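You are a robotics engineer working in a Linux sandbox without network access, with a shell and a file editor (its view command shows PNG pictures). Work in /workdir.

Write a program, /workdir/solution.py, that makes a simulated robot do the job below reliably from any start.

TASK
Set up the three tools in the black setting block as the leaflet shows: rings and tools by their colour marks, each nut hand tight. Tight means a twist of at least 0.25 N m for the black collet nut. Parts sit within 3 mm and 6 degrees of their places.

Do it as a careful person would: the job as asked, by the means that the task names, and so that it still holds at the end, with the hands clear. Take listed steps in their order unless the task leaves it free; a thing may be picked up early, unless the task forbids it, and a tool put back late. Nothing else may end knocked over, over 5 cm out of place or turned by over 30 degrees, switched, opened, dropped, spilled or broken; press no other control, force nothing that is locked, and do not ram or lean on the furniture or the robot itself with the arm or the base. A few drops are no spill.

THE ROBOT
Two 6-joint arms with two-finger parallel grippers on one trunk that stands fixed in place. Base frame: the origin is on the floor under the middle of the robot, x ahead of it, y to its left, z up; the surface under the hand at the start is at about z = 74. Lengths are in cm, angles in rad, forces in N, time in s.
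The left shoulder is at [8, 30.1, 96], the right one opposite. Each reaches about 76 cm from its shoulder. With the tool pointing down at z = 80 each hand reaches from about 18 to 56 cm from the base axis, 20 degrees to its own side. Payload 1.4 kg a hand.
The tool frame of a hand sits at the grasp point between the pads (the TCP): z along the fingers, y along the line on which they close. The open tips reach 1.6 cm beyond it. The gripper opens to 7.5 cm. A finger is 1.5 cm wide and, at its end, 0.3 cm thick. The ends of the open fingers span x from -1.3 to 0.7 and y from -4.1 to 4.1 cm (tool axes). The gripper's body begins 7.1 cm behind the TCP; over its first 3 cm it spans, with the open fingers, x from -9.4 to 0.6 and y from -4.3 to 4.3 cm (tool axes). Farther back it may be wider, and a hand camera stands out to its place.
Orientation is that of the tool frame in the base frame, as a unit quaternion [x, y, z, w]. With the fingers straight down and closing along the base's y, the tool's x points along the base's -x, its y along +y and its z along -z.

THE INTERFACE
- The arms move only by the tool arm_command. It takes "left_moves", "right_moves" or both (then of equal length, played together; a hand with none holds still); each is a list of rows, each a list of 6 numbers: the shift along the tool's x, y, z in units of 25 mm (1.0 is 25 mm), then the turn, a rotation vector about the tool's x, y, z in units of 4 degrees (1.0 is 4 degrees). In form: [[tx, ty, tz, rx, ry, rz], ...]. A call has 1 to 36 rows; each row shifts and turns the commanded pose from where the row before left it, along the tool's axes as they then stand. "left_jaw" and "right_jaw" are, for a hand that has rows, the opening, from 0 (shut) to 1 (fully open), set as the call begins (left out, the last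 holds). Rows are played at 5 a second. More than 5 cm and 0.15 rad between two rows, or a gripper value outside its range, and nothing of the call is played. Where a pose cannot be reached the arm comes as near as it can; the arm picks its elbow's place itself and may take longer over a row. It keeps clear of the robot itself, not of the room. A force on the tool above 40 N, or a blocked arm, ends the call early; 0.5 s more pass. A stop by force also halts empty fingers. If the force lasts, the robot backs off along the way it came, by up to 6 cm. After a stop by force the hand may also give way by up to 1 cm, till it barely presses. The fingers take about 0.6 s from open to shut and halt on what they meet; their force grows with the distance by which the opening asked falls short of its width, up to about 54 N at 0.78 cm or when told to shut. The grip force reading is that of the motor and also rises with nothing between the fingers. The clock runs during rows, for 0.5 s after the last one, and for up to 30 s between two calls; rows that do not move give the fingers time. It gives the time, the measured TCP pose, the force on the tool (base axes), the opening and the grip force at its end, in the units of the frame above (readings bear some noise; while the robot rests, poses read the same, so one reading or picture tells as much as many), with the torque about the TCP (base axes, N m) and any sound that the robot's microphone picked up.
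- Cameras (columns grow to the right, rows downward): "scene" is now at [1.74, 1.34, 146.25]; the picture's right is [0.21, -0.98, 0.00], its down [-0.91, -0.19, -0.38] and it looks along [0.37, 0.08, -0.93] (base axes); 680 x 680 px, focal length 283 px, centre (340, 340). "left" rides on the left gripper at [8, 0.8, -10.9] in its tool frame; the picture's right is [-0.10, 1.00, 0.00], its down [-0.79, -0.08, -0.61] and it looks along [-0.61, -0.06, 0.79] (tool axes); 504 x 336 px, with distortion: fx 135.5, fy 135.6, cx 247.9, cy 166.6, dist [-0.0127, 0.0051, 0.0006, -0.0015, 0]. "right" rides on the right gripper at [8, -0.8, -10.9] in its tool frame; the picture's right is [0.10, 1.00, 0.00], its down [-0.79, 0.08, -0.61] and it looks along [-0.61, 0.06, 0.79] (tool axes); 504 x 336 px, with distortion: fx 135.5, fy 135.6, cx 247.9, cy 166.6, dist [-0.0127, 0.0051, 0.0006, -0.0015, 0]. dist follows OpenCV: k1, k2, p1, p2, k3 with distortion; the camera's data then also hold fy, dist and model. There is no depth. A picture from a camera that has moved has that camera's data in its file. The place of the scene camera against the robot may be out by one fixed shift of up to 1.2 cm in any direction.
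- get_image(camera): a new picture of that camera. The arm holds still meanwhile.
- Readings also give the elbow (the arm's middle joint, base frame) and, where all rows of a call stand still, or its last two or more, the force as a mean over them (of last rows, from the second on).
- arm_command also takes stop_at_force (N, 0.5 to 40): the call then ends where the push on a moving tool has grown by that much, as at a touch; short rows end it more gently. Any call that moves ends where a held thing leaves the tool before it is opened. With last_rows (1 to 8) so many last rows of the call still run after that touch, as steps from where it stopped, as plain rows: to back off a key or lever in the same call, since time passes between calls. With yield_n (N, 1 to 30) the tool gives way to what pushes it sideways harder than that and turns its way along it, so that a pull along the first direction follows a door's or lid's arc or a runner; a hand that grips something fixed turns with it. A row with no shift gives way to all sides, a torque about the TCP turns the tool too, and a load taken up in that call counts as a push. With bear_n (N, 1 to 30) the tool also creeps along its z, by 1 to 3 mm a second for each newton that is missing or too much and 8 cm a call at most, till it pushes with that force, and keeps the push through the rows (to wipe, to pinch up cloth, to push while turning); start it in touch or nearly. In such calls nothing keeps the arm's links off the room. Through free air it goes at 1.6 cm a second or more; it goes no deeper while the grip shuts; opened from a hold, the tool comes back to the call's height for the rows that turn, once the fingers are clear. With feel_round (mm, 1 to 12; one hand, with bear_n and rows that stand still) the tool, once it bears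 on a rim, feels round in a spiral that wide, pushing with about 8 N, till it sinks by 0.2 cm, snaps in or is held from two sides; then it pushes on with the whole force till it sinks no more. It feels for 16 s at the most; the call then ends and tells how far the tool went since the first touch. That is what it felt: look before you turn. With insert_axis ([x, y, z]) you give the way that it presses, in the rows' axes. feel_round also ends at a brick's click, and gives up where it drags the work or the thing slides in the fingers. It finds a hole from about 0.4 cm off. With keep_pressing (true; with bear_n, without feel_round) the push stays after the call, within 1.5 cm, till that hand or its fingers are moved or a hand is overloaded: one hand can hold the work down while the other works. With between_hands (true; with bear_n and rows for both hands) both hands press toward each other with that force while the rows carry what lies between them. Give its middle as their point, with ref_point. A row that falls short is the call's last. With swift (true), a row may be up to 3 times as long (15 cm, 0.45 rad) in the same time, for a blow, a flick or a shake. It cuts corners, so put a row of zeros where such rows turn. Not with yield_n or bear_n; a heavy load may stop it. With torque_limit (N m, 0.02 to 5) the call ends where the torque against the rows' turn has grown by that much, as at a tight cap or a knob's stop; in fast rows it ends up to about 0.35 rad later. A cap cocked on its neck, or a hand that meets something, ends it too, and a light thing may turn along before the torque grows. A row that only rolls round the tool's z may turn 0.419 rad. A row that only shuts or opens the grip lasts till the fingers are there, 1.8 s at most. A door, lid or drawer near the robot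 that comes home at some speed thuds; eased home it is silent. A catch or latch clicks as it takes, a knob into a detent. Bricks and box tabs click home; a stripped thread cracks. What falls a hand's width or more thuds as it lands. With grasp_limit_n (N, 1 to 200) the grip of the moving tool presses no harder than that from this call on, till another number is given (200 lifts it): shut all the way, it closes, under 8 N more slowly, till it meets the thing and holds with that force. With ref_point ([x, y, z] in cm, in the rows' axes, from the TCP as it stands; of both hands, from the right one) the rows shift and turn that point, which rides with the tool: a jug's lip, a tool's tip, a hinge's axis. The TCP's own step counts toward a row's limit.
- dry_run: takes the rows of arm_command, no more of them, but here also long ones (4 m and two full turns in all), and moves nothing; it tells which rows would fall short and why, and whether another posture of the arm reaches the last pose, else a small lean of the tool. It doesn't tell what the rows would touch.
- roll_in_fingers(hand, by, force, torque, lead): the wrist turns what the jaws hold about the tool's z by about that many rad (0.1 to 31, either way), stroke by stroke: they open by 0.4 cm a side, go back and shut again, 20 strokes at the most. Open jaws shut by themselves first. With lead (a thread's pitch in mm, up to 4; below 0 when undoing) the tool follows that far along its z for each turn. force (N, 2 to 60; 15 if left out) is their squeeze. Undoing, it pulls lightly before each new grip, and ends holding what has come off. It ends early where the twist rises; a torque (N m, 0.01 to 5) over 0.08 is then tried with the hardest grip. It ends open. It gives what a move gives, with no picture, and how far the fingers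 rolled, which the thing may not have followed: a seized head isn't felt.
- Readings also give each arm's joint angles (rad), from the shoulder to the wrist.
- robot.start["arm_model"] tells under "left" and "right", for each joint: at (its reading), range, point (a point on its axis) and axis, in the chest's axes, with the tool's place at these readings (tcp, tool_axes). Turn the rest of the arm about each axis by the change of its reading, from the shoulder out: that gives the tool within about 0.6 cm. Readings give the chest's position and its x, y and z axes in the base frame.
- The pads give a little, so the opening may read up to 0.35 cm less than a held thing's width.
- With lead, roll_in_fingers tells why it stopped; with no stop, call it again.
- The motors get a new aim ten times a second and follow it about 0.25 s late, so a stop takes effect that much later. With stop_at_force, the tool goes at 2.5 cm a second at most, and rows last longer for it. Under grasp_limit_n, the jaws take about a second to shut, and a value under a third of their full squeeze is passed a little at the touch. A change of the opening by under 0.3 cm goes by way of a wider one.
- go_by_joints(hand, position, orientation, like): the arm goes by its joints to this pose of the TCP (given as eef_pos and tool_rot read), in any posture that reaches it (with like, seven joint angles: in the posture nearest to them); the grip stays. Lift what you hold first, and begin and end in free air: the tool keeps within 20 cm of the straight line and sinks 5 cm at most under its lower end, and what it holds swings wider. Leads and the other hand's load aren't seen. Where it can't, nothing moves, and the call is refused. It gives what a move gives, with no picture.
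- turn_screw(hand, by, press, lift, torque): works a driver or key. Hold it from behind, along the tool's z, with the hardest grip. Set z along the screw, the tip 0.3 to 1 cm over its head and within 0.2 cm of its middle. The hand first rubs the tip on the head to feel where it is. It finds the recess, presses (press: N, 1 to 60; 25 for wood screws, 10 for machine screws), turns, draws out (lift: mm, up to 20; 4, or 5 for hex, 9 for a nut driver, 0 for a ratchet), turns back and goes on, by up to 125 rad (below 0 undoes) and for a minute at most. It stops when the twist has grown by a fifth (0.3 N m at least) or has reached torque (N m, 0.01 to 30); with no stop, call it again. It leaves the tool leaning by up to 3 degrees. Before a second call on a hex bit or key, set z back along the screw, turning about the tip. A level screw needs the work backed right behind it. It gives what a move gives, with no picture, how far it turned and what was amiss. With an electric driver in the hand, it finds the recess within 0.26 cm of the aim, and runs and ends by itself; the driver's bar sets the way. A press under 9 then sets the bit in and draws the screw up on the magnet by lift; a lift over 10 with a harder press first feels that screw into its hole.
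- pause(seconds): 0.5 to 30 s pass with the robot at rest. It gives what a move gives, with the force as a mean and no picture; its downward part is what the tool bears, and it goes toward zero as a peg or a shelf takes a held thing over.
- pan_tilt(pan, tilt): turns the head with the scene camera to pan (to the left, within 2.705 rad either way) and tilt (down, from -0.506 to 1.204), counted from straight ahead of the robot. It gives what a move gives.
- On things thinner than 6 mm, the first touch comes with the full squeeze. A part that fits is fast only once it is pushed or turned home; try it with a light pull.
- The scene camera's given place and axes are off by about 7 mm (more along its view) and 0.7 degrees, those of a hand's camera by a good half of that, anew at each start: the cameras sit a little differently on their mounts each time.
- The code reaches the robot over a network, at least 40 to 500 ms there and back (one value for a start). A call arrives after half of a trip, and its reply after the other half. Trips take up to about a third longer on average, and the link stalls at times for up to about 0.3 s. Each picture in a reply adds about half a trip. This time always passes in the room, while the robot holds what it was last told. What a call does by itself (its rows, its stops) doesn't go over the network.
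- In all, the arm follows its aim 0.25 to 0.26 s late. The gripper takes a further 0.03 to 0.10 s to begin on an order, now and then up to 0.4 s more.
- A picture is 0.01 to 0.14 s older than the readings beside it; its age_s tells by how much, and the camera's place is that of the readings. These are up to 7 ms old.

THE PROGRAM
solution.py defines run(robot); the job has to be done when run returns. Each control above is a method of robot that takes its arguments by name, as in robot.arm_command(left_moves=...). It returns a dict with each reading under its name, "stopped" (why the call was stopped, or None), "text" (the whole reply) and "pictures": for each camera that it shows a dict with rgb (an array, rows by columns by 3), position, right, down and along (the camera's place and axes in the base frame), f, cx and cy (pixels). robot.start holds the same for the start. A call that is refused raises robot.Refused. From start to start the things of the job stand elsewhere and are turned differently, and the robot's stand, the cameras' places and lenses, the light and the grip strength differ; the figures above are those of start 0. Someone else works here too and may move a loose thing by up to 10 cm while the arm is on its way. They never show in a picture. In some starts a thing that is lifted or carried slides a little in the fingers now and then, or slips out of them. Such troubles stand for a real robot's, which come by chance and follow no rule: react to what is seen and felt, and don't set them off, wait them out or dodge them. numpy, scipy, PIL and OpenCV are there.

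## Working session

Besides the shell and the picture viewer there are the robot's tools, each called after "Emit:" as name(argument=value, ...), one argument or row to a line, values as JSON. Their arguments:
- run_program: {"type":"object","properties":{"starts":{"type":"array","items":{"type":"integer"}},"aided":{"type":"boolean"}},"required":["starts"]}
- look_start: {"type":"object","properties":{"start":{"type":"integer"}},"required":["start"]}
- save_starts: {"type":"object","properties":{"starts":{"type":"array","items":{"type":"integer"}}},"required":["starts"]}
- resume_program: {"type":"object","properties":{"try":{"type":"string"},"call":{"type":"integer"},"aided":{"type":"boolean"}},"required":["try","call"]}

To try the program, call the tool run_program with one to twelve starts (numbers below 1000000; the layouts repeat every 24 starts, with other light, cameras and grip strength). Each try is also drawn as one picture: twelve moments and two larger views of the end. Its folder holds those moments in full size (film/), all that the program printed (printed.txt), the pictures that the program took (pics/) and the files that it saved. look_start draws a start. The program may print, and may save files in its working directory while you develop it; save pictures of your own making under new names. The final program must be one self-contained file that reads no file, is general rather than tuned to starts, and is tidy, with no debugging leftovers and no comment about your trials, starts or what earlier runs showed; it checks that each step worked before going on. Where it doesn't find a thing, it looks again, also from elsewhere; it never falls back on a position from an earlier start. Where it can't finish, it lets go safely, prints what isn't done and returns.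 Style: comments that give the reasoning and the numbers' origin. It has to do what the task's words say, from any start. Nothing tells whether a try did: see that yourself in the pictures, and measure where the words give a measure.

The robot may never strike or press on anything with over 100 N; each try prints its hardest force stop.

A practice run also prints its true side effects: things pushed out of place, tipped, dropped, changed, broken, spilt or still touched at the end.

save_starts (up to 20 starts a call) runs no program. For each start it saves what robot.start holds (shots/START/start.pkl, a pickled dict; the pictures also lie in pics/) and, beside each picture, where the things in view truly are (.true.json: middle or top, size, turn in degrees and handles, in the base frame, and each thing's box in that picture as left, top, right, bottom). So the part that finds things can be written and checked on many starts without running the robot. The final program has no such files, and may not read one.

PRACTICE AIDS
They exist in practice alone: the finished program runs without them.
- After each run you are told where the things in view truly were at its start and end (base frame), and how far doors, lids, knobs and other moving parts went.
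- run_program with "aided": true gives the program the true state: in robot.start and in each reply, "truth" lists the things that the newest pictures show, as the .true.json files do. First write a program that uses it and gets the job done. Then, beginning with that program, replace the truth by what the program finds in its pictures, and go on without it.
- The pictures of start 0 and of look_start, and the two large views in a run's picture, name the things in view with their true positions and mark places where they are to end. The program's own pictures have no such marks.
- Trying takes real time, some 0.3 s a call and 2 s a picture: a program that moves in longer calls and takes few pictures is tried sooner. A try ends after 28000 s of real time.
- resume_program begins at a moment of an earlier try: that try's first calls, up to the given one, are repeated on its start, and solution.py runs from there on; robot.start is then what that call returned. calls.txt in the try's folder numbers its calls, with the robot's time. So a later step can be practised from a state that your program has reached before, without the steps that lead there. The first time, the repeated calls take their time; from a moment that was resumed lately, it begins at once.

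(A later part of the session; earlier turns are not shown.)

```bash
cd /workdir && cat src/a_kin.py src/b_see.py
```

```text
"""Set up three tools in the setting block as the leaflet shows: chucks, rings, collets, nuts, tools.

The arms read a few degrees off, so the block itself serves as the measure: each picture is fitted to its
edges, and the arms' errors are worked out from those fits. All poses are 4 x 4 matrices in that
corrected frame (cm, rad); most functions also take stacks of them.
"""
import cv2
import numpy as np
from scipy.optimize import linear_sum_assignment
from scipy.spatial.transform import Rotation

HANDS = ("left", "right")
SIDE = {"left": 1.0, "right": -1.0}
EX, EY, EZ = np.eye(3)
TABLE = 74.0


class Trouble(Exception):
    """A step could not be done as planned."""


# ---------------------------------------------------------------------------------------------
# Poses and kinematics

def rot(v):
    return cv2.Rodrigues(np.asarray(v, float))[0]


def rotvec(R):
    return Rotation.from_matrix(R).as_rotvec()


def about(axis, angle):
    """The turn about the x, y or z axis (0, 1, 2)."""
    R, i, j = np.zeros(np.shape(angle) + (3, 3)), (axis + 1) % 3, (axis + 2) % 3
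    c, s = np.cos(angle), np.sin(angle)
    R[..., axis, axis], R[..., i, i], R[..., j, j], R[..., j, i], R[..., i, j] = 1, c, c, s, -s
    return R


def pose(R=np.eye(3), p=np.zeros(3)):
    T = np.zeros(np.broadcast_shapes(np.shape(R)[:-2], np.shape(p)[:-1]) + (4, 4))
    T[..., :3, :3], T[..., :3, 3], T[..., 3, 3] = R, p, 1
    return T


def inv(T):
    return np.linalg.inv(T)


def apply(T, P):
    return np.asarray(P, float) @ T[..., :3, :3].swapaxes(-1, -2) + (T[:3, 3] if T.ndim == 2 else T[..., None, :3, 3])


def shifted(T, by):
    return pose(T[..., :3, :3], T[..., :3, 3] + by)


def raised(T, height):
    return shifted(T, np.multiply.outer(height, EZ))


def spun(T, angle):
    """The pose turned about its own z."""
    return T @ pose(about(2, angle))


def nudged(T, x):
    """The pose turned about its own origin by x[:3] and shifted by x[3:], both in the outer frame."""
    return pose(rot(x[:3]) @ T[..., :3, :3], T[..., :3, 3] + x[3:])


def difference(A, B):
    """The nudge that takes pose B to pose A."""
    return np.r_[rotvec(A[:3, :3] @ B[:3, :3].T), A[:3, 3] - B[:3, 3]]


def attitude(heading, lean):
    """Tool axes with the closing line level and the fingers leaning out toward the heading."""
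    return about(2, heading) @ about(1, np.pi - lean)


# The arm's links and joint ranges, from robot.start["arm_model"]. The TCP lies CRANK off the roll axis.
UPPER, FORE, FORE_RISE = 26.4, np.hypot(24.5, 6.0), np.arctan2(6.0, 24.5)
WRIST, HAND, CRANK = 7.4, 16.63, 4.4
SHOULDER = {hand: np.array([6.0, 30.0 * SIDE[hand], 96.0]) for hand in HANDS}
Q_LOW = np.array([-2.583, -1.536, 0.035, -1.536, 0.035, -2.059])
Q_HIGH = np.array([3.019, 2.059, 3.054, 1.536, 3.107, 2.059])


def chain(hand, q):
    """Points and axes of the six joints, and the tool's pose."""
    s, q = SIDE[hand], np.moveaxis(q, -1, 0)
    R1 = about(2, -s * q[0])
    p2 = SHOULDER[hand] + 2.0 * R1[..., 0]
    p3 = p2 + UPPER * (R1 @ about(1, q[1]))[..., 2]
    p4 = p3 + FORE * (R1 @ about(1, q[1] + q[2] - np.pi / 2 - FORE_RISE))[..., 0]
    R4 = R1 @ about(1, q[1] + q[2] + q[3] - np.pi / 2)
    p5 = p4 + WRIST * R4[..., 0]
    R5 = R4 @ about(2, s * (q[4] - np.pi / 2))
    R = R5 @ about(0, -s * q[5]) @ about(1, np.pi / 2)
    points = np.array([p2 - 2.0 * R1[..., 0], p2, p3, p4, p5, p5])
    axes = np.array([-s * R1[..., 2], R1[..., 1], R1[..., 1], R1[..., 1], s * R4[..., 2], -s * R5[..., 0]])
    return points, axes, pose(R, p5 + HAND * R[..., 2] + CRANK * R[..., 0])


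def forward(hand, q):
    return chain(hand, q)[2]


def inverse(hand, T):
    """Joint angles for a tool pose, with the elbow up; NaN beyond the arm's length."""
    s, R = SIDE[hand], T[..., :3, :3]
    x, y, z = np.moveaxis(T[..., :3, 3] - HAND * R[..., 2] - CRANK * R[..., 0] - SHOULDER[hand], -1, 0)
    heading = np.arctan2(y, x)
    L = about(2, -heading) @ R
    swing, pitch = np.arcsin(np.clip(L[..., 1, 2], -1, 1)), np.arctan2(-L[..., 2, 2], L[..., 0, 2])
    r, h = np.hypot(x, y) - 2.0 - WRIST * np.cos(pitch), z + WRIST * np.sin(pitch)
    c = (r * r + h * h - UPPER ** 2 - FORE ** 2) / (2 * UPPER * FORE)
    bend = np.arccos(np.where(np.abs(c) <= 1, c, np.nan))
    lift, elbow = np.arctan2(r, h) - np.arctan2(FORE * np.sin(bend), UPPER + FORE * c), bend + FORE_RISE
    X = about(2, -swing) @ about(1, -pitch) @ L
    return np.stack([-s * heading, lift, elbow, pitch + np.pi / 2 - lift - elbow,
                     np.pi / 2 + s * swing, -s * np.arctan2(X[..., 2, 1], X[..., 1, 1])], axis=-1)


def leeway(q):
    """How far a posture is from the nearest joint's end or a straight elbow (rad); negative where out of reach."""
    low = np.maximum(Q_LOW, (-9, -9, FORE_RISE + 0.15, -9, 0.25, -9))   # the wrist, too, whips round near its ends
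    high = np.minimum(Q_HIGH, (9, 9, 9, 9, np.pi - 0.25, 9))
    return np.nan_to_num(np.minimum(q - low, high - q).min(axis=-1), nan=-1.0)


# ---------------------------------------------------------------------------------------------
# Pictures, and fitting outlines to their edges

WOOD = np.array([1.24, 1.0, 0.74], np.float32)   # every picture is balanced to give the bench this colour
DARK, BRIGHT = (-1, -1, -1), (1, 1, 1)


def sample(image, uv):
    """The image's channels at these pixels."""
    flat = np.clip(uv, -9.0, 999.0).astype(np.float32).reshape(-1, 2)
    n, width = len(flat), 1000                                          # remap takes maps of limited size only
    grid = np.concatenate([flat, np.zeros((width - n % width, 2), np.float32)]).reshape(-1, width, 2)
    out = cv2.remap(image, grid, None, cv2.INTER_LINEAR, borderMode=cv2.BORDER_REPLICATE)
    return out.reshape(-1, image.shape[2])[:n].reshape(uv.shape[:-1] + image.shape[2:])


class Shot:
    """One picture with its camera. `C` is the camera's pose (axes: right, down, along)."""

    def __init__(self, picture):
        self.C = pose(np.array([picture[k] for k in ("right", "down", "along")]).T, picture["position"])
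        self.focal = np.array([picture["f"], picture.get("fy", picture["f"])])
        self.centre = np.array([picture["cx"], picture["cy"]]) - 0.5    # pixel middles lie at whole numbers
        self.dist = picture.get("dist")
        self.image = cv2.GaussianBlur(np.asarray(picture["rgb"], np.float32), (0, 0), 0.6)
        self.clear = np.ones(self.image.shape[:2], bool)                # False where the robot hides the room
        self.softened, self.materials = {}, None

    def hide(self, pieces):
        """Mask convex pieces that stand between the camera and the room."""
        mask = np.zeros(self.clear.shape, np.uint8)
        for P in pieces:
            if ((P - self.C[:3, 3]) @ self.C[:3, 2] > 0.3).all():
                cv2.fillConvexPoly(mask, cv2.convexHull(np.clip(self.project(P), -2000, 2000).astype(np.int32)), 1)
        self.clear = self.clear & (cv2.dilate(mask, np.ones((5, 5))) == 0)

    def balance(self):
        """Take out the camera's brightness and colour cast, by the wood that fills most of the bench."""
        x, y = np.meshgrid(np.arange(28.0, 76.0, 1.5), np.arange(-60.0, 60.0, 1.5))
        P = np.c_[x.ravel(), y.ravel(), np.full(x.size, TABLE)]
        rgb = self.sample(self.project(P[self.sees(P)])) if self.sees(P).any() else np.zeros((0, 3))
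        wood = rgb[(rgb[:, 0] > 1.25 * rgb[:, 2]) & (rgb[:, 0] < 2.6 * rgb[:, 2]) & (rgb[:, 1] > 25)]
        level = np.median(wood, axis=0) if len(wood) > 30 else self.image.mean() * WOOD
        self.image *= (WOOD / level).astype(np.float32)

    def project(self, P, C=None):
        C = self.C if C is None else C
        X = (np.asarray(P, float) - C[:3, 3]) @ C[:3, :3]
        z = np.maximum(X[..., 2], 1e-2)
        x, y = X[..., 0] / z, X[..., 1] / z
        if self.dist is not None:
            k1, k2, p1, p2 = self.dist[:4]
            r2 = np.minimum(x * x + y * y, 6.0)
            g = 1 + k1 * r2 + k2 * r2 * r2
            x, y = (x * g + 2 * p1 * x * y + p2 * (r2 + 2 * np.minimum(x * x, 6.0)),
                    y * g + 2 * p2 * x * y + p1 * (r2 + 2 * np.minimum(y * y, 6.0)))
        return np.stack([x, y], axis=-1) * self.focal + self.centre

    def open_at(self, uv, margin=3):
        h, w = self.clear.shape
        u, v = uv[..., 0], uv[..., 1]
        inside = (u > margin) & (u < w - 1 - margin) & (v > margin) & (v < h - 1 - margin)
        return inside & self.clear[np.clip(v, 0, h - 1).astype(int), np.clip(u, 0, w - 1).astype(int)]

    def sees(self, P, C=None):
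        C = self.C if C is None else C
        return self.open_at(self.project(P, C)) & ((P - C[:3, 3]) @ C[:3, 2] > 1.0)

    def sample(self, uv, blur=0):
        if blur and blur not in self.softened:
            self.softened[blur] = cv2.GaussianBlur(self.image, (0, 0), blur)
        return sample(self.softened[blur] if blur else self.image, uv)


class Outline:
    """Points on the edges of a model, each with the edge's direction, the way out of the thing, and
    the colour by which the thing differs from what lies beyond (zero: either way round)."""

    def __init__(self):
        self.P, self.along, self.out, self.step = (np.zeros((0, 3)) for _ in range(4))

    def add(self, P, along, out, step):
        step = np.asarray(step, float)
        step = step / np.maximum(np.linalg.norm(step, axis=-1, keepdims=True), 1e-9)
        for name, value in zip(("P", "along", "out", "step"), (P, along, out, step)):
            setattr(self, name, np.vstack([getattr(self, name), np.broadcast_to(value, np.shape(P))]))

    def line(self, a, b, n, out, step):
        a, b = np.array(a, float), np.array(b, float)
        share = 0.07 + 0.86 * (np.arange(n) + 0.5) / n                  # corners are blurred: keep off them
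        self.add(a + np.outer(share, b - a), (b - a) / np.linalg.norm(b - a), out, step)

    def keep(self, mask):
        self.P, self.along, self.out, self.step = self.P[mask], self.along[mask], self.out[mask], self.step[mask]
        return self

    def placed(self, T):
        other = Outline()
        other.add(apply(T, self.P), self.along @ T[:3, :3].T, self.out @ T[:3, :3].T, self.step)
        return other

    def drawn(self, shot, C=None):
        """Pixel, outward normal and visibility of each point."""
        uv = shot.project(self.P, C)
        t = shot.project(self.P + 0.05 * self.along, C) - uv
        normal = t[:, ::-1] * [-1, 1] / (np.linalg.norm(t, axis=1, keepdims=True) + 1e-9)
        outward = ((shot.project(self.P + 0.05 * self.out, C) - uv) * normal).sum(axis=1)
        return uv, normal * np.where(outward < 0, -1, 1)[:, None], shot.sees(self.P, C)

    def contrast(self, difference):
        """How well colour differences across the edges (points on the first axis) agree with the model."""
        step = self.step.reshape((len(self.P),) + (1,) * (difference.ndim - 2) + (3,))
        return np.where(step.any(axis=-1), (difference * step).sum(axis=-1), np.linalg.norm(difference, axis=-1))

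    def match(self, shot, C, reach):
        """The strongest fitting edge within `reach` px across each point: indices, pixels, normals."""
        uv, normal, ok = self.drawn(shot, C)
        offsets = np.arange(-reach - 1, reach + 1.01, 0.5)
        across = uv[:, None] + offsets[:, None] * normal[:, None]
        side = 0.8 * (normal[:, ::-1] * [-1, 1])[:, None]
        profile = (shot.sample(across - side) + shot.sample(across) + shot.sample(across + side)) / 3
        g, offsets = self.contrast(profile[:, :-2] - profile[:, 2:]), offsets[1:-1]
        best = np.argmax((g * (1 - 0.3 * (offsets / reach) ** 2))[:, 1:-1], axis=1) + 1
        a, b, c = (g[np.arange(len(g)), best + k] for k in (-1, 0, 1))
        shift = offsets[best] + 0.25 * (a - c) / np.minimum(a - 2 * b + c, -1e-6)
        ok &= (b > 0.03) & (b >= a) & (b >= c)                          # 0.03 is about twice the grain
        return np.nonzero(ok)[0], (uv + shift[:, None] * normal)[ok], normal[ok]


def robust_fit(residuals, x, mean, information, scale, sigma=0.7, rounds=3):
    """Gauss-Newton on pixel residuals with Cauchy weights and a Gaussian prior. Neighbouring edge points
    err together, so `sigma` is set well above the 0.25 px by which they scatter."""
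    for _ in range(rounds):
        r = residuals(x)
        J = np.array([(residuals(x + 1e-4 * e) - r) / 1e-4 for e in np.eye(len(x))]).T
        weight = 1 / (1 + (r / scale) ** 2) / sigma ** 2
        H = J.T @ (J * weight[:, None]) + information
        x = x - np.linalg.solve(H, J.T @ (weight * r) + information @ (x - mean))
    return x, np.linalg.inv(H), residuals(x)


def fit_camera(shot, outline, C0, covariance):
    """Fit a camera's pose to an outline, from the belief C0 with that covariance.
    Returns the nudge, its covariance, and the share of the visible points that lie on an edge."""
    information = np.linalg.inv(covariance)
    uv, normal, visible = outline.drawn(shot, C0)
    if visible.sum() < 12:
        return np.zeros(6), covariance, 0.0

    def refine(x, reaches):
        for reach in reaches:
            index, found, n = outline.match(shot, nudged(C0, x), reach)
            x, cov, r = robust_fit(
                lambda v: ((shot.project(outline.P[index], nudged(C0, v)) - found) * n).sum(axis=1),
                x, np.zeros(6), information, reach / 4)
        return x, cov, (np.abs(r) < 0.8).sum() / max(shot.sees(outline.P, nudged(C0, x)).sum(), 12)

    draws = np.random.default_rng(0).standard_normal((1500, 6)) @ np.linalg.cholesky(covariance).T
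    spread = np.mean([np.median(np.abs(shot.project(outline.P[visible], nudged(C0, x)) - uv[visible]))
                      for x in draws[:10]])
    if spread < 1.0:
        return refine(np.zeros(6), (4, 2, 2))
    # Too unsure for a local search: score poses drawn from the belief on a blurred picture first.
    scores = []
    for x in draws:
        p = shot.project(outline.P, nudged(C0, x))
        g = outline.contrast(shot.sample(p - 2.5 * normal, 2.0) - shot.sample(p + 2.5 * normal, 2.0))
        scores.append(np.clip(g, -0.2, 0.2)[shot.open_at(p)].sum())
    starts = [np.zeros(6)] + list(draws[np.argsort(scores)[-5:]])
    return max((refine(x, (7, 4, 3, 2, 2)) for x in starts), key=lambda fit: fit[2])


# The setting block and the bench round it, measured in hand-camera pictures. Origin: on the bench
# under the middle bore. The block is bolted down with its length along y, the red place on the left.
COLOURS = ("red", "yellow", "green")
BORE_Y = {"red": 10.0, "yellow": 0.0, "green": -10.0}
BLOCK_TOP = 4.0
PAINT = {"red": (0.85, 0.35, 0.35), "yellow": (0.75, 0.65, 0.1), "green": (0.3, 0.85, 0.4)}


def ring_of(n):
    angle = np.linspace(0, 2 * np.pi, n, endpoint=False)
    return np.c_[np.cos(angle), np.sin(angle), np.zeros(n)]


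def bench_outline(origin, eye, empty=COLOURS):
    """The fixed edges that a camera at `eye` can see; `empty` names the bores that hold nothing."""
    x, y, z = eye - origin
    o = Outline()
    for colour, m in BORE_Y.items():
        if x < -6.0:
            for s in (1, -1):
                o.line((-4.13, m + 2.57 * s, 1.2), (-4.13, m + 2.57 * s, 3.66), 4, s * EY, PAINT[colour])
            for h, s in ((1.2, -1), (3.66, 1)):
                o.line((-4.13, m - 2.57, h), (-4.13, m + 2.57, h), 7, s * EZ, PAINT[colour])
        if colour in empty:
            u = ring_of(20)
            u = u[np.abs(u[:, 0]) < 0.75]                               # the rest lies behind the lugs
            o.add(2.37 * u + (0, m, BLOCK_TOP), np.cross(EZ, u), u, DARK)
    if x < 3.9:
        for a, b in ((-14, -12), (-7.5, -2.5), (2.5, 7.5), (12, 14)):
            o.line((3.91, a, 4.04), (3.91, b, 4.04), 4, EX + EZ, DARK)
    if x < -4.8:
        o.line((-4.81, -16.4, 0), (-4.81, 16.4, 0), 30, -EX - EZ, DARK)
    for s in (1, -1):
        if y * s > 16.4:
            o.line((-4.8, 16.41 * s, 0), (4.8, 16.41 * s, 0), 8, s * EY, DARK)
        if 14.5 - y * s > 0.9 * (z - BLOCK_TOP):
            o.line((-0.8, 14.48 * s, 4.04), (3.9, 14.48 * s, 4.04), 6, s * EY + EZ, DARK)
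        for tape in (40.89, -40.99):                                    # the yellow tapes, 1.9 cm wide
            o.line((-22, tape + 0.96 * s, 0), (30, tape + 0.96 * s, 0), 24, s * EY, (0.1, 0.25, -1))
    if x > -23.5:
        o.line((-24.54, -70, 0), (-24.54, 70, 0), 50, -EX, (1, 0.5, -0.3))   # the bench's front edge
    return o.placed(pose(p=origin))


def leaflet_outline():
    """The leaflet, from the middle of its lower edge: 42 cm wide, it rises 26.5 cm over a depth of 14.6."""
    o = Outline()
    o.line((0, -21, 0.1), (0, 21, 0.1), 30, -EX - EZ, (0.2, 0.5, 1))
    o.line((14.6, -21, 26.5), (14.6, 21, 26.5), 20, EX + EZ, (1, 1, 0.3))
    for s in (1, -1):
        o.line((0, 21 * s, 0.1), (14.6, 21 * s, 26.5), 24, s * EY, BRIGHT)
    return o


def slide(outline, shots, middle, reach, turns=(0.0,)):
    """Where on the bench an outline fits best, within `reach` (x, y) of a point."""
    shifts = np.mgrid[-reach[0]:reach[0]:0.6, -reach[1]:reach[1]:0.6, 0:1].reshape(3, -1).T
    scores = np.zeros((len(turns), len(shifts)))
    for k, turn in enumerate(turns):
        placed = outline.placed(pose(about(2, turn), middle))
        for shot in shots:
            uv, across = shot.project(placed.P[:, None] + shifts), 2.0 * placed.drawn(shot)[1][:, None]
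            g = placed.contrast(shot.sample(uv - across, 1.5) - shot.sample(uv + across, 1.5))
            scores[k] += (np.clip(g, -0.2, 0.2) * shot.open_at(uv)).sum(axis=0)
    k, best = np.unravel_index(np.argmax(scores), scores.shape)
    return pose(about(2, turns[k]), middle + shifts[best])


def find_block(shot):
    """Where the block's origin lies, by sliding the bench's outline over the scene picture."""
    middle = np.array([55.0, 0.0, TABLE])
    return slide(bench_outline(np.zeros(3), shot.C[:3, 3] - middle), [shot], middle, (20, 40))[:3, 3]
```

```bash
cd /workdir && cat src/dev_log.py src/dev_x.py mk.sh brief.sh seg.sh mock.py
```

```text
import pickle as _pk, time as _tm
class Rec:
    """development only: records every call"""
    def __init__(s, robot):
        s._r = robot; s.start = robot.start; s.Refused = robot.Refused; s.n = 0; s.truth = None
        s._f = open('log.pkl', 'wb'); s._put('start', {}, robot.start)
    def _put(s, name, k, r):
        s.truth = r.get('truth') or s.truth
        r = dict(r); r.pop('text', None) if name in ('get_image',) else None
        r['pictures'] = {c: {a: b for a, b in p.items() if a != 'rgb'} for c, p in r.get('pictures', {}).items()}
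        _pk.dump((s.n, name, k, r), s._f); s._f.flush()
    def note(s, **k):
        _pk.dump((s.n, 'note', k, {}), s._f); s._f.flush()
    def __getattr__(s, name):
        def f(**k):
            s.n += 1
            r = getattr(s._r, name)(**k); s._put(name, k, r); return r
        return f

# ---- development only
import traceback as _tb, time as _time, resource as _res
np.set_printoptions(precision=2,suppress=True,linewidth=200)
_out=open('out.txt','w'); _print=print
def print(*a): _out.write(' '.join(map(str,a))+'\n'); _out.flush()
def _snap(o): return np.array([49.5+5*round((o[0]-49.5)/5),3.9+5*round((o[1]-3.9)/5),74.])
_NAMES={'collet chuck':'bare collet chuck','collet nut':'black collet nut',**{c+' ring':c+' marker ring' for c in COLOURS}}
_J=None
def _truth(shape,T):
    off=_snap(_J.bench.origin)-_J.bench.origin; c=apply(T,shape.height/2*EZ)+off
    L=[t for t in (_J.robot.truth or []) if t['name']==_NAMES.get(shape.name,shape.name)]
    if not L: return 'no truth'
    t=min(L,key=lambda t:np.linalg.norm(t['centre']-c))
    return 'true-est %s tilt %s/%.0f'%(t['centre']-c,t['tilt'],np.degrees(np.arccos(np.clip(T[2,2],-1,1))))+(' dyaw %.0f'%((t['yaw']-np.degrees(np.arctan2(T[1,0],T[0,0]))+90)%180-90) if shape is CHUCK else '')
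def _say(*a): print('%4d %6.1f'%(_J.robot.n,_J.reply['time']),*a)
def _wrap(owner,name,before=None,after=None):
    f=getattr(owner,name) if owner else globals()[name]
    def g(*a,**k):
        if before: before(*a,**k)
        r=f(*a,**k)
        if after: after(r,*a,**k)
        return r
    setattr(owner,name,g) if owner else globals().__setitem__(name,g)
_in=[]
def _ck(job):
    _pk.dump(dict(arms=job.arms,bench=job.bench,shapes=SHAPES),_Slim(open('ck_%d.pkl'%job.robot.n,'wb')))
def _state(job): return dict(arms=[dict(vars(a),part=job.bench.parts.index(a.part) if a.part else None) for a in job.arms],origin=job.bench.origin,fixed=job.bench.fixed.astype('f2'),clutter=job.bench.clutter.astype('f2'),parts=[dict(vars(p),shape=p.shape.name) for p in job.bench.parts])
def _ck(job):
    import gzip
    with gzip.open('ck_%d.pkl'%job.robot.n,'wb') as f: _pk.dump(_state(job),f)
def restore(robot,run,n):
    import gzip
    d=_pk.load(gzip.open('/workdir/runs/%s/ck_%d.pkl'%(run,n))); job=Job.__new__(Job); job.robot=robot; job.reply=robot.start
    job.bench=Bench(d['origin']); job.bench.fixed,job.bench.clutter=d['fixed'].astype('f4'),d['clutter'].astype('f4')
    for v in d['parts']:
        p=Part(None,None); vars(p).update(v); p.shape=next(s for s in SHAPES if s.name==v['shape']); job.bench.parts.append(p)
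    job.arms=[]
    for v in d['arms']:
        a=Arm.__new__(Arm); vars(a).update(v); a.part=None if v['part'] is None else job.bench.parts[v['part']]; job.arms.append(a)
    globals()['_J']=job; return job
def _init(r,job,robot): globals()['_J']=job
_wrap(Job,'__init__',after=_init)
def _f0(job,m):
    _ck(job); _in[:]=['fetch']; G=m.part.T@m.grasp
    _say('FETCH',m.part.shape.name,m.part.T[:3,3],m.arm.hand,'lean %.0f head %.0f cost %.1f ->'%(np.degrees(np.arccos(-G[2,2])),np.degrees(np.arctan2(-G[0,1],G[1,1])),m.cost),m.place or m.goal[:2,3])
def _f1(r,job,m):
    _in[:]=[]; _say('  lifted' if r else '  replan','op %.2f'%m.arm.opening,_truth(m.part.shape,m.arm.true()@m.arm.hold) if r else '')
_wrap(Job,'fetch',_f0,_f1)
_wrap(None,'settled',after=lambda r,shape,T,shots,doubt:_in==['fetch'] and _say('  seen score %.2f moved'%r[1],r[0][:3,3]-T[:3,3],_truth(shape,r[0])))
_wrap(None,'in_hand',after=lambda r,shape,T,hold,shot:_say('  inhand score %.2f d'%r[1],difference(T@r[0],T@hold)[3:],'swing %.1f'%np.degrees(difference(r[0],hold)[1]),_truth(shape,T@r[0])))
_wrap(Job,'lower',lambda job,arm,goal,place:(_ck(job),_in.__setitem__(slice(None),['lower',goal])),lambda r,*a:_in.clear())
def _g1(r,job,arm,*goals,**k):
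    if _in[:1]==['lower'] and not k.get('free',True):
        T=arm.true()@arm.hold; _say('    down cmd %.2f foot'%((goals[-1]@arm.hold)[2,3]-_in[1][2,3]),T[:3,3]-_in[1][:3,3],'F',np.array(job.reply[arm.hand+'_wrist_force']),_truth(arm.part.shape,T))
    if _in==['fetch'] and len(goals)==2: _say('    at grasp',difference(arm.true(),goals[-1])[3:])
_wrap(Job,'go',after=_g1)
_n=[0]
_wrap(Job,'creep',lambda job,*a:_n.__setitem__(0,job.robot.n),lambda r,job,arm,T,tol=9:tol<9 and _say('    crept %d'%(job.robot.n-_n[0]),difference(arm.true(),T)[3:]))
def _p1(r,job,arm,goal,place):
    p=_in.pop(); _say('  PUT',_truth(p.shape,p.T))
_wrap(Job,'let_go',lambda job,arm,goal,place:_in.__setitem__(slice(None),[arm.part]),_p1)
def _pl(r,job,routes,jaw=None,free=True,**k):
    job.robot.note(arms={a.hand:dict(way=a.way,q=a.q,T=a.true(),hold=a.hold,held=a.part and a.part.shape.name,theta=a.theta,bias=a.bias,play=a.play,wanted=a.wanted) for a in routes},origin=job.bench and job.bench.origin,free=free)
    t=job.reply['text']; x=[l for l in t.split('\n') if l and not l.startswith(('stops so','time','left_','right_','chest','head','left joints','right joints'))]
    if x: _say('  ##',' | '.join(x))
    if _in==['tighten'] and not free:
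        a=list(routes)[0]; _say('    turn Mz %.2f op %.2f head %.0f F'%(job.reply[a.hand+'_ft_torque'][2],a.opening,np.degrees(np.arctan2(-a.true()[0,1],a.true()[1,1]))),np.array(job.reply[a.hand+'_wrist_force']),_truth(NUT,raised(a.true(),-1.9)))
_wrap(Job,'play',after=_pl)
_wrap(Job,'tighten',lambda job,nut:(_ck(job),_in.__setitem__(slice(None),['tighten']),_say('TIGHTEN',nut.place)),lambda r,job,nut:(_in.clear(),_say('  TIGHT after %.0f'%np.degrees(nut.turned),_truth(NUT,nut.T))))
_wrap(None,'best_stroke',after=lambda r,*a:_say('  stroke',r[0].hand,np.degrees(r[1:])))
_wrap(Job,'withdraw',lambda job:(_in.clear(),_ck(job) if job.bench and job.bench.fixed is not None else 0,_say('WITHDRAW',job.reply['text'].split('\n')[-1][:100],[(t['name'],t['centre'],t['tilt']) for t in (job.robot.truth or []) if t.get('tilt',0)>8])))
def _s1(r,job,*a):
    B=job.bench; _say('SURVEY origin',B.origin,'lacking',[s.name for s in SHAPES if B.lacking(s)],'lying',[(p.shape.name,p.T[:3,3]) for p in B.parts if p.T[2,2]<.9],'cpu %.0f mem %d'%(_time.process_time(),_res.getrusage(0).ru_maxrss/1000))
_wrap(Job,'survey',after=_s1)
def _l1(shot,job,arm): job.robot.note(parts=[(p.shape.name,p.T,p.place) for p in job.bench.parts],C=shot.C,T=arm.true(),hand=arm.hand,opening=arm.opening,origin=job.bench.origin,hold=arm.hold if arm.part else None,held=arm.part.shape.name if arm.part else None)
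_wrap(Job,'look',after=_l1)
_wrap(Job,'locate',after=lambda r,job,shot,prior:(r[2]<.5 or np.linalg.norm(r[0][3:])>.5 and len(job.bench.parts)) and _say('    locate share %.2f'%r[2],r[0][3:],np.degrees(r[0][:3])))
_run=run
def run(robot):
    try: _run(Rec(robot))
    except Exception: print(_tb.format_exc()); _print('CRASH'); return
    _say('END cpu %.0f mem %d'%(_time.process_time(),_res.getrusage(0).ru_maxrss/1000)); _print('ended')
#!/bin/bash
cd /workdir; cat src/[a-h]_*.py src/dev_log.py src/dev_x.py "$@" > solution.py; python3 -c "import ast;ast.parse(open('solution.py').read())"
#!/bin/bash
# brief.sh run... : the notable lines of a run's log
for r in "$@"; do echo "== $r"; grep -a "Looking\|Not fin\|##\|Error\|END\|replan\|NOTE\|lacking \['\|lying \[(" /workdir/runs/$r/out.txt | sed 's/; the commanded pose.*//' | cut -c1-${W:-170} | head -${H:-14}; done
#!/bin/bash
# seg.sh run from to : log lines of these calls
awk -v a=$2 -v b=$3 '($1+0>=a && $1+0<=b)' /workdir/runs/$1/out.txt | sed 's/  */ /g; s/\[ /[/g; s/ \]/]/g' | cut -c1-${W:-170} | head -${H:-60}
"""offline logic test: ideal arms, stubbed perception.  mock.py [-v] [-x extra.py] layouts..."""
import sys,os,time,io,contextlib,traceback
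os.environ['OMP_NUM_THREADS']=os.environ['OPENBLAS_NUM_THREADS']='1'
exec(open('/workdir/lib.py').read())
def bench_of(k):
    f=f'/workdir/tmp/bench{k}.pkl'
    if not os.path.exists(f):
        d=pickle.load(open(f'/workdir/shots/{k}/start.pkl','rb')); sc=Shot(d['pictures']['scene']); sc.balance(); o=find_block(sc); B=Bench(o); B.fixed=B.furniture([sc]); so=snap(o)
        fx=np.roll(B.fixed,np.round((so-o)[:2]/CELL).astype(int),(0,1)); pickle.dump((so,fx,0*fx),open(f,'wb'))
    o,f,c=pickle.load(open(f,'rb')); B=Bench(snap(o)); B.fixed,B.clutter=f,c
    B.parts=[Part(shape_of(t),pose_of(t)) for t in truth_of(k) if shape_of(t)]
    return B
class Mock:
    class Refused(Exception): pass
    def __init__(s,k,event=None):
        s.W=bench_of(k); s.start=pickle.load(open(f'/workdir/shots/{k}/start.pkl','rb')); s.event=event; s.n=0
        s.T={h:reading(s.start,h) for h in HANDS}; s.op={h:7.5 for h in HANDS}; s.held={h:None for h in HANDS}; s.t=0.; s.Mz={h:0 for h in HANDS}; s.worst={}; s.lifts=0
        for h in HANDS: s.start[h+'_joint angles']=np.insert(inverse(h,s.T[h]),2,0)
    def reply(s,stopped=None):
        r=dict(stopped=stopped,time=s.t,text='')
        for h in HANDS:
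            r.update({h+'_eef_pos':s.T[h][:3,3],h+'_tool_rot':Rotation.from_matrix(s.T[h][:3,:3]).as_quat(),h+'_joint angles':np.insert(inverse(h,s.T[h]),2,0),h+'_opening':s.op[h],h+'_ft_torque':[0,0,s.Mz[h]],h+'_wrist_force':[0,0,0],h+'_grip_force':0})
        return r
    def pan_tilt(s,**k): return s.reply()
    def jaw(s,h,w):
        T=s.T[h]
        if s.held[h] and w>s.op[h]:
            p,hold=s.held[h]; s.held[h]=None; s.Mz[h]=0
            if not p.place:
                c=[c for c in COLOURS if np.linalg.norm(p.T[:2,3]-s.W.seat(p.shape,c)[:2,3])<.4]
                up=p.T[2,2]>.98
                if c and up: p.place=c[0]; assert abs(p.T[2,3]-74-p.shape.seat)<.7,('height',p.shape.name,p.T[2,3]); p.T=s.W.seat(p.shape,c[0])
                elif up or p.T[2,2]<-.98: assert apply(p.T,p.shape.skin)[:,2].min()<74.5,('dropped',p.shape.name); p.T=raised(p.T,74-apply(p.T,p.shape.skin)[:,2].min())
                else: assert apply(p.T,p.shape.skin)[:,2].min()<74.7,('dropped',p.shape.name)
        if not s.held[h] and w<s.op[h]:
            for p in sorted(s.W.parts,key=lambda p:-p.shape.width if p.shape is not CHUCK or not p.place else 0):
                P=apply(inv(T)@p.T,p.shape.skin); P=P[(P[:,2]>-2)&(P[:,2]<1.5)&(P[:,0]<.6)&(P[:,0]>-1.5)&(abs(P[:,1])<s.op[h]/2)]
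                if len(P) and np.ptp(P[:,1])>w and not(p.place and p.shape.step=='ring' and T[2,3]>84):
                    s.held[h]=(p,inv(T)@p.T); s.op[h]=np.ptp(P[:,1])-.1; s.lifts+=1
                    if p.shape is not NUT or not p.place: p.place=None
                    return
        if not s.held[h]: s.op[h]=w
    def arm_command(s,**k):
        s.n+=1; hs=[h for h in HANDS if h+'_moves' in k]; n=len(k[hs[0]+'_moves']); assert 0<n<=36; s.t+=n*.2+.7; stop=None
        for h in hs:
            if h+'_jaw' in k: s.jaw(h,7.5*k[h+'_jaw'])
        for h in hs:
            p=s.held[h] and s.held[h][0]; Ts=[]
            for row in np.array(k[h+'_moves']):
                d=pose(rot(np.radians(4*row[3:])),2.5*row[:3]); assert np.linalg.norm(row[:3])<=2 and np.linalg.norm(row[3:])*np.radians(4)<=.15
                T0=s.T[h]; s.T[h]=T0@d; q=inverse(h,s.T[h]); assert np.all(q>Q_LOW-1e-6) and np.all(q<Q_HIGH+1e-6),('reach',q); Ts.append(s.T[h])
                if p and p.shape is NUT and p.place:
                    p.turned-=difference(s.T[h],T0)[2]; s.Mz[h]=max(p.turned-THREAD-1,0)*2.6; p.T=shifted(s.W.seat(NUT,p.place),-(.2+.6*min(p.turned/THREAD,1))*EZ)
                    if s.Mz[h]>k.get('torque_limit',9): stop='torque'; break
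                elif p:
                    p.T=s.T[h]@s.held[h][1]
                    if s.event and s.event(s,h,p): s.held[h]=None; s.op[h]=0.; stop='the held thing left the tool'; break
            Ts=np.array(Ts); near=[x for x in s.W.parts if x is p or np.linalg.norm(x.T[:2,3]-Ts[:,:2,3],axis=1).min()<1.8 and x.place]
            if Ts[:,2,3].min()<104:
                sp=s.W.space(near); g=sp.gap(Ts,hand_balls(h,s.op[h])).min(); s.worst['hand']=min(s.worst.get('hand',(9,)),(round(float(g),1),s.n))
                J=chain(h,inverse(h,Ts))[0]; L=np.concatenate([J[2]+(J[3]-J[2])*u for u in (.3,.6,.8,1)]); g=sp.gap(pose(p=L),np.array([[0,0,0,4.5]])).min(); s.worst['arm']=min(s.worst.get('arm',(9,)),(round(float(g),1),s.n))
        return s.reply(stop)
    def note(s,**k): pass
class Fake: pass
def _look(job,arm):
    if arm.part: arm.part.T=arm.true()@arm.hold
    f=Fake(); f.arm=arm; return f
def _survey(job,variant=0):
    W=job.robot.W
    if not job.bench: job.bench=Bench(W.origin); job.bench.fixed,job.bench.clutter=W.fixed,W.clutter
    for row in VIEWS:
        for l,r in zip(row,row[::-1]): job.swing(l,r)
    job.bench.parts=[p for p in job.bench.parts if p.place]+[Part(p.shape,p.T.copy()) for p in W.parts if not p.place]
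def settled(shape,T,shots,doubt):
    p=min((p for p in M.W.parts if p.shape is shape),key=lambda p:np.linalg.norm(p.T[:3,3]-T[:3,3]))
    if np.linalg.norm(p.T[:3,3]-T[:3,3])>1: return T,0.
    return (p.T.copy() if shape is CHUCK else pose(T[:3,:3],p.T[:3,3])),1.
def in_hand(shape,T,hold,shot): return hold,2.
Rig.look=_look; Rig.survey=_survey; Rig.begin=lambda job:job.swing(FACING_WALL,FACING_WALL)
Arm.feel_friction=lambda a:setattr(a,'wanted',a.q)
PLAY=PLAY*0; STIFFNESS=STIFFNESS*1e6
if os.path.exists('/workdir/mock_more.py'): exec(open('/workdir/mock_more.py').read())
def trial(k,event=None,verbose=False):
    global M
    M=Mock(k,event); t0=time.time(); out=io.StringIO()
    with contextlib.redirect_stdout(sys.stdout if verbose else out):
        try: run(M)
        except Exception: print(traceback.format_exc()[-700:])
    ok=all(p.done for p in M.W.parts) and all(p.turned>THREAD for p in M.W.parts if p.shape is NUT)
    print(k,'OK' if ok else 'FAIL','%d calls %d grips sim %.0f cpu %.0f'%(M.n,M.lifts,M.t,time.time()-t0),M.worst,out.getvalue().replace('All three tools are set up.\n','').strip().replace('\n',' | ')[-900:],flush=True)
    return ok
if __name__=='__main__':
    for k in map(int,sys.argv[1:] or range(24)): trial(k)
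```

```bash
cd /workdir && ls runs | tail -12; grep -an "FETCH.*ring" runs/020_start5[356]/out.txt | cut -c1-150 | head -20; ls runs/020_start53 | head -40 | tr '\n' ' '
```

```text
019_start52
019_start53
019_start55
019_start56
020_start48
020_start49
020_start50
020_start51
020_start52
020_start53
020_start55
020_start56
runs/020_start53/out.txt:39:  98  200.7 FETCH red ring [46.25 25.97 74.  ] left lean 25 head -0 cost 0.1 -> red
runs/020_start53/out.txt:49: 118  242.6 FETCH yellow ring [46.74  8.31 74.  ] left lean 30 head -30 cost 0.1 -> yellow
runs/020_start53/out.txt:66: 146  292.5 FETCH green ring [42.43 37.5  74.  ] left lean 36 head -30 cost 0.3 -> green
runs/020_start55/out.txt:45: 123  229.5 FETCH red ring [39.19 24.48 74.  ] left lean 25 head -10 cost 0.1 -> red
runs/020_start55/out.txt:76: 167  313.9 FETCH yellow ring [50.78 16.95 74.  ] left lean 33 head -10 cost 0.1 -> yellow
runs/020_start55/out.txt:113: 238  432.4 FETCH yellow ring [49.33 23.89 74.  ] left lean 33 head -10 cost 0.1 -> yellow
runs/020_start55/out.txt:143: 281  515.9 FETCH green ring [42.46 40.63 74.  ] left lean 45 head 20 cost 0.2 -> green
runs/020_start55/out.txt:181: 352  641.8 FETCH green ring [48.33 23.95 74.  ] left lean 45 head -10 cost 0.2 -> green
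runs/020_start55/out.txt:198: 404  738.1 FETCH green ring [47.78 23.67 74.  ] left lean 45 head -10 cost 0.2 -> green
runs/020_start55/out.txt:204: 429  783.7 FETCH green ring [47.78 23.65 74.  ] left lean 45 head -10 cost 0.2 -> green
runs/020_start55/out.txt:229: 466  854.4 FETCH spring collet [46.58 -7.99 74.  ] left lean 25 head -40 cost 0.0 -> red
runs/020_start55/out.txt:245: 496  905.9 FETCH spring collet [46.31  4.9  74.  ] left lean 33 head -30 cost 0.1 -> yellow
runs/020_start55/out.txt:254: 516  941.9 FETCH spring collet [ 55.25 -39.6   74.  ] right lean 36 head -30 cost 0.1 -> green
runs/020_start56/out.txt:36:  85  168.4 FETCH yellow ring [36.27  0.01 74.  ] right lean 25 head 40 cost 0.1 -> yellow
runs/020_start56/out.txt:47: 111  225.7 FETCH green ring [39.18 19.97 74.  ] right lean 30 head 50 cost 0.1 -> green
runs/020_start56/out.txt:58: 130  262.6 FETCH red ring [48.2   9.14 74.  ] left lean 25 head -80 cost 0.2 -> red
runs/020_start56/out.txt:65: 154  307.2 FETCH red ring [41.67 12.68 74.  ] left lean 25 head -30 cost 0.1 -> red
calls.txt ck_108.pkl ck_118.pkl ck_127.pkl ck_146.pkl ck_155.pkl ck_182.pkl ck_185.pkl ck_23.pkl ck_35.pkl ck_42.pkl ck_51.pkl ck_59.pkl ck_68.pkl ck_77.pkl ck_90.pkl ck_98.pkl film film.png log.pkl out.txt pics printed.txt solution.py 
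```

```bash
cd /workdir && for r in 020_start48 020_start49 020_start53 020_start56 020_start55; do H=8 ./brief.sh $r; done
```

```text
== 020_start48
Looking again: stopped in row 20 (left hand): the held thing left the tool
Looking again: stopped in row 16 (left hand): the held thing left the tool
Looking again: stopped in row 16 (left hand): the held thing left the tool
Looking again: stopped in row 15 (left hand): the held thing left the tool
Looking again: stopped in row 16 (left hand): the held thing left the tool
Looking again: stopped in row 16 (left hand): the held thing left the tool
Looking again: stopped in row 16 (left hand): the held thing left the tool
Looking again: stopped in row 21 (left hand): the held thing left the tool
== 020_start49
Looking again: the collet chuck isn't where it was seen
Looking again: stopped in row 9 (left hand): the arm was blocked
Not finished: stopped in row 36 (left hand): the arm was blocked
== 020_start53
Looking again: the green ring doesn't go home
Not finished: the green ring can't be put down as it is held
== 020_start56
Looking again: the red ring isn't where it was seen
Looking again: the red ring doesn't go home
Not finished: left hand out of reach, approached as far as the arm can
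 210  421.8 END cpu 22 mem 360
== 020_start55
Looking again: stopped in row 8 (left hand): the arm was blocked
Looking again: the yellow ring doesn't go home
Looking again: the green ring doesn't go home
Looking again: a pose lies beyond the left arm's reach
Looking again: stopped in row 6 (left hand): the force on the tool passed its limit at 40 N (the readings are from after the stop)
 820 1843.7 END cpu 47 mem 370
```

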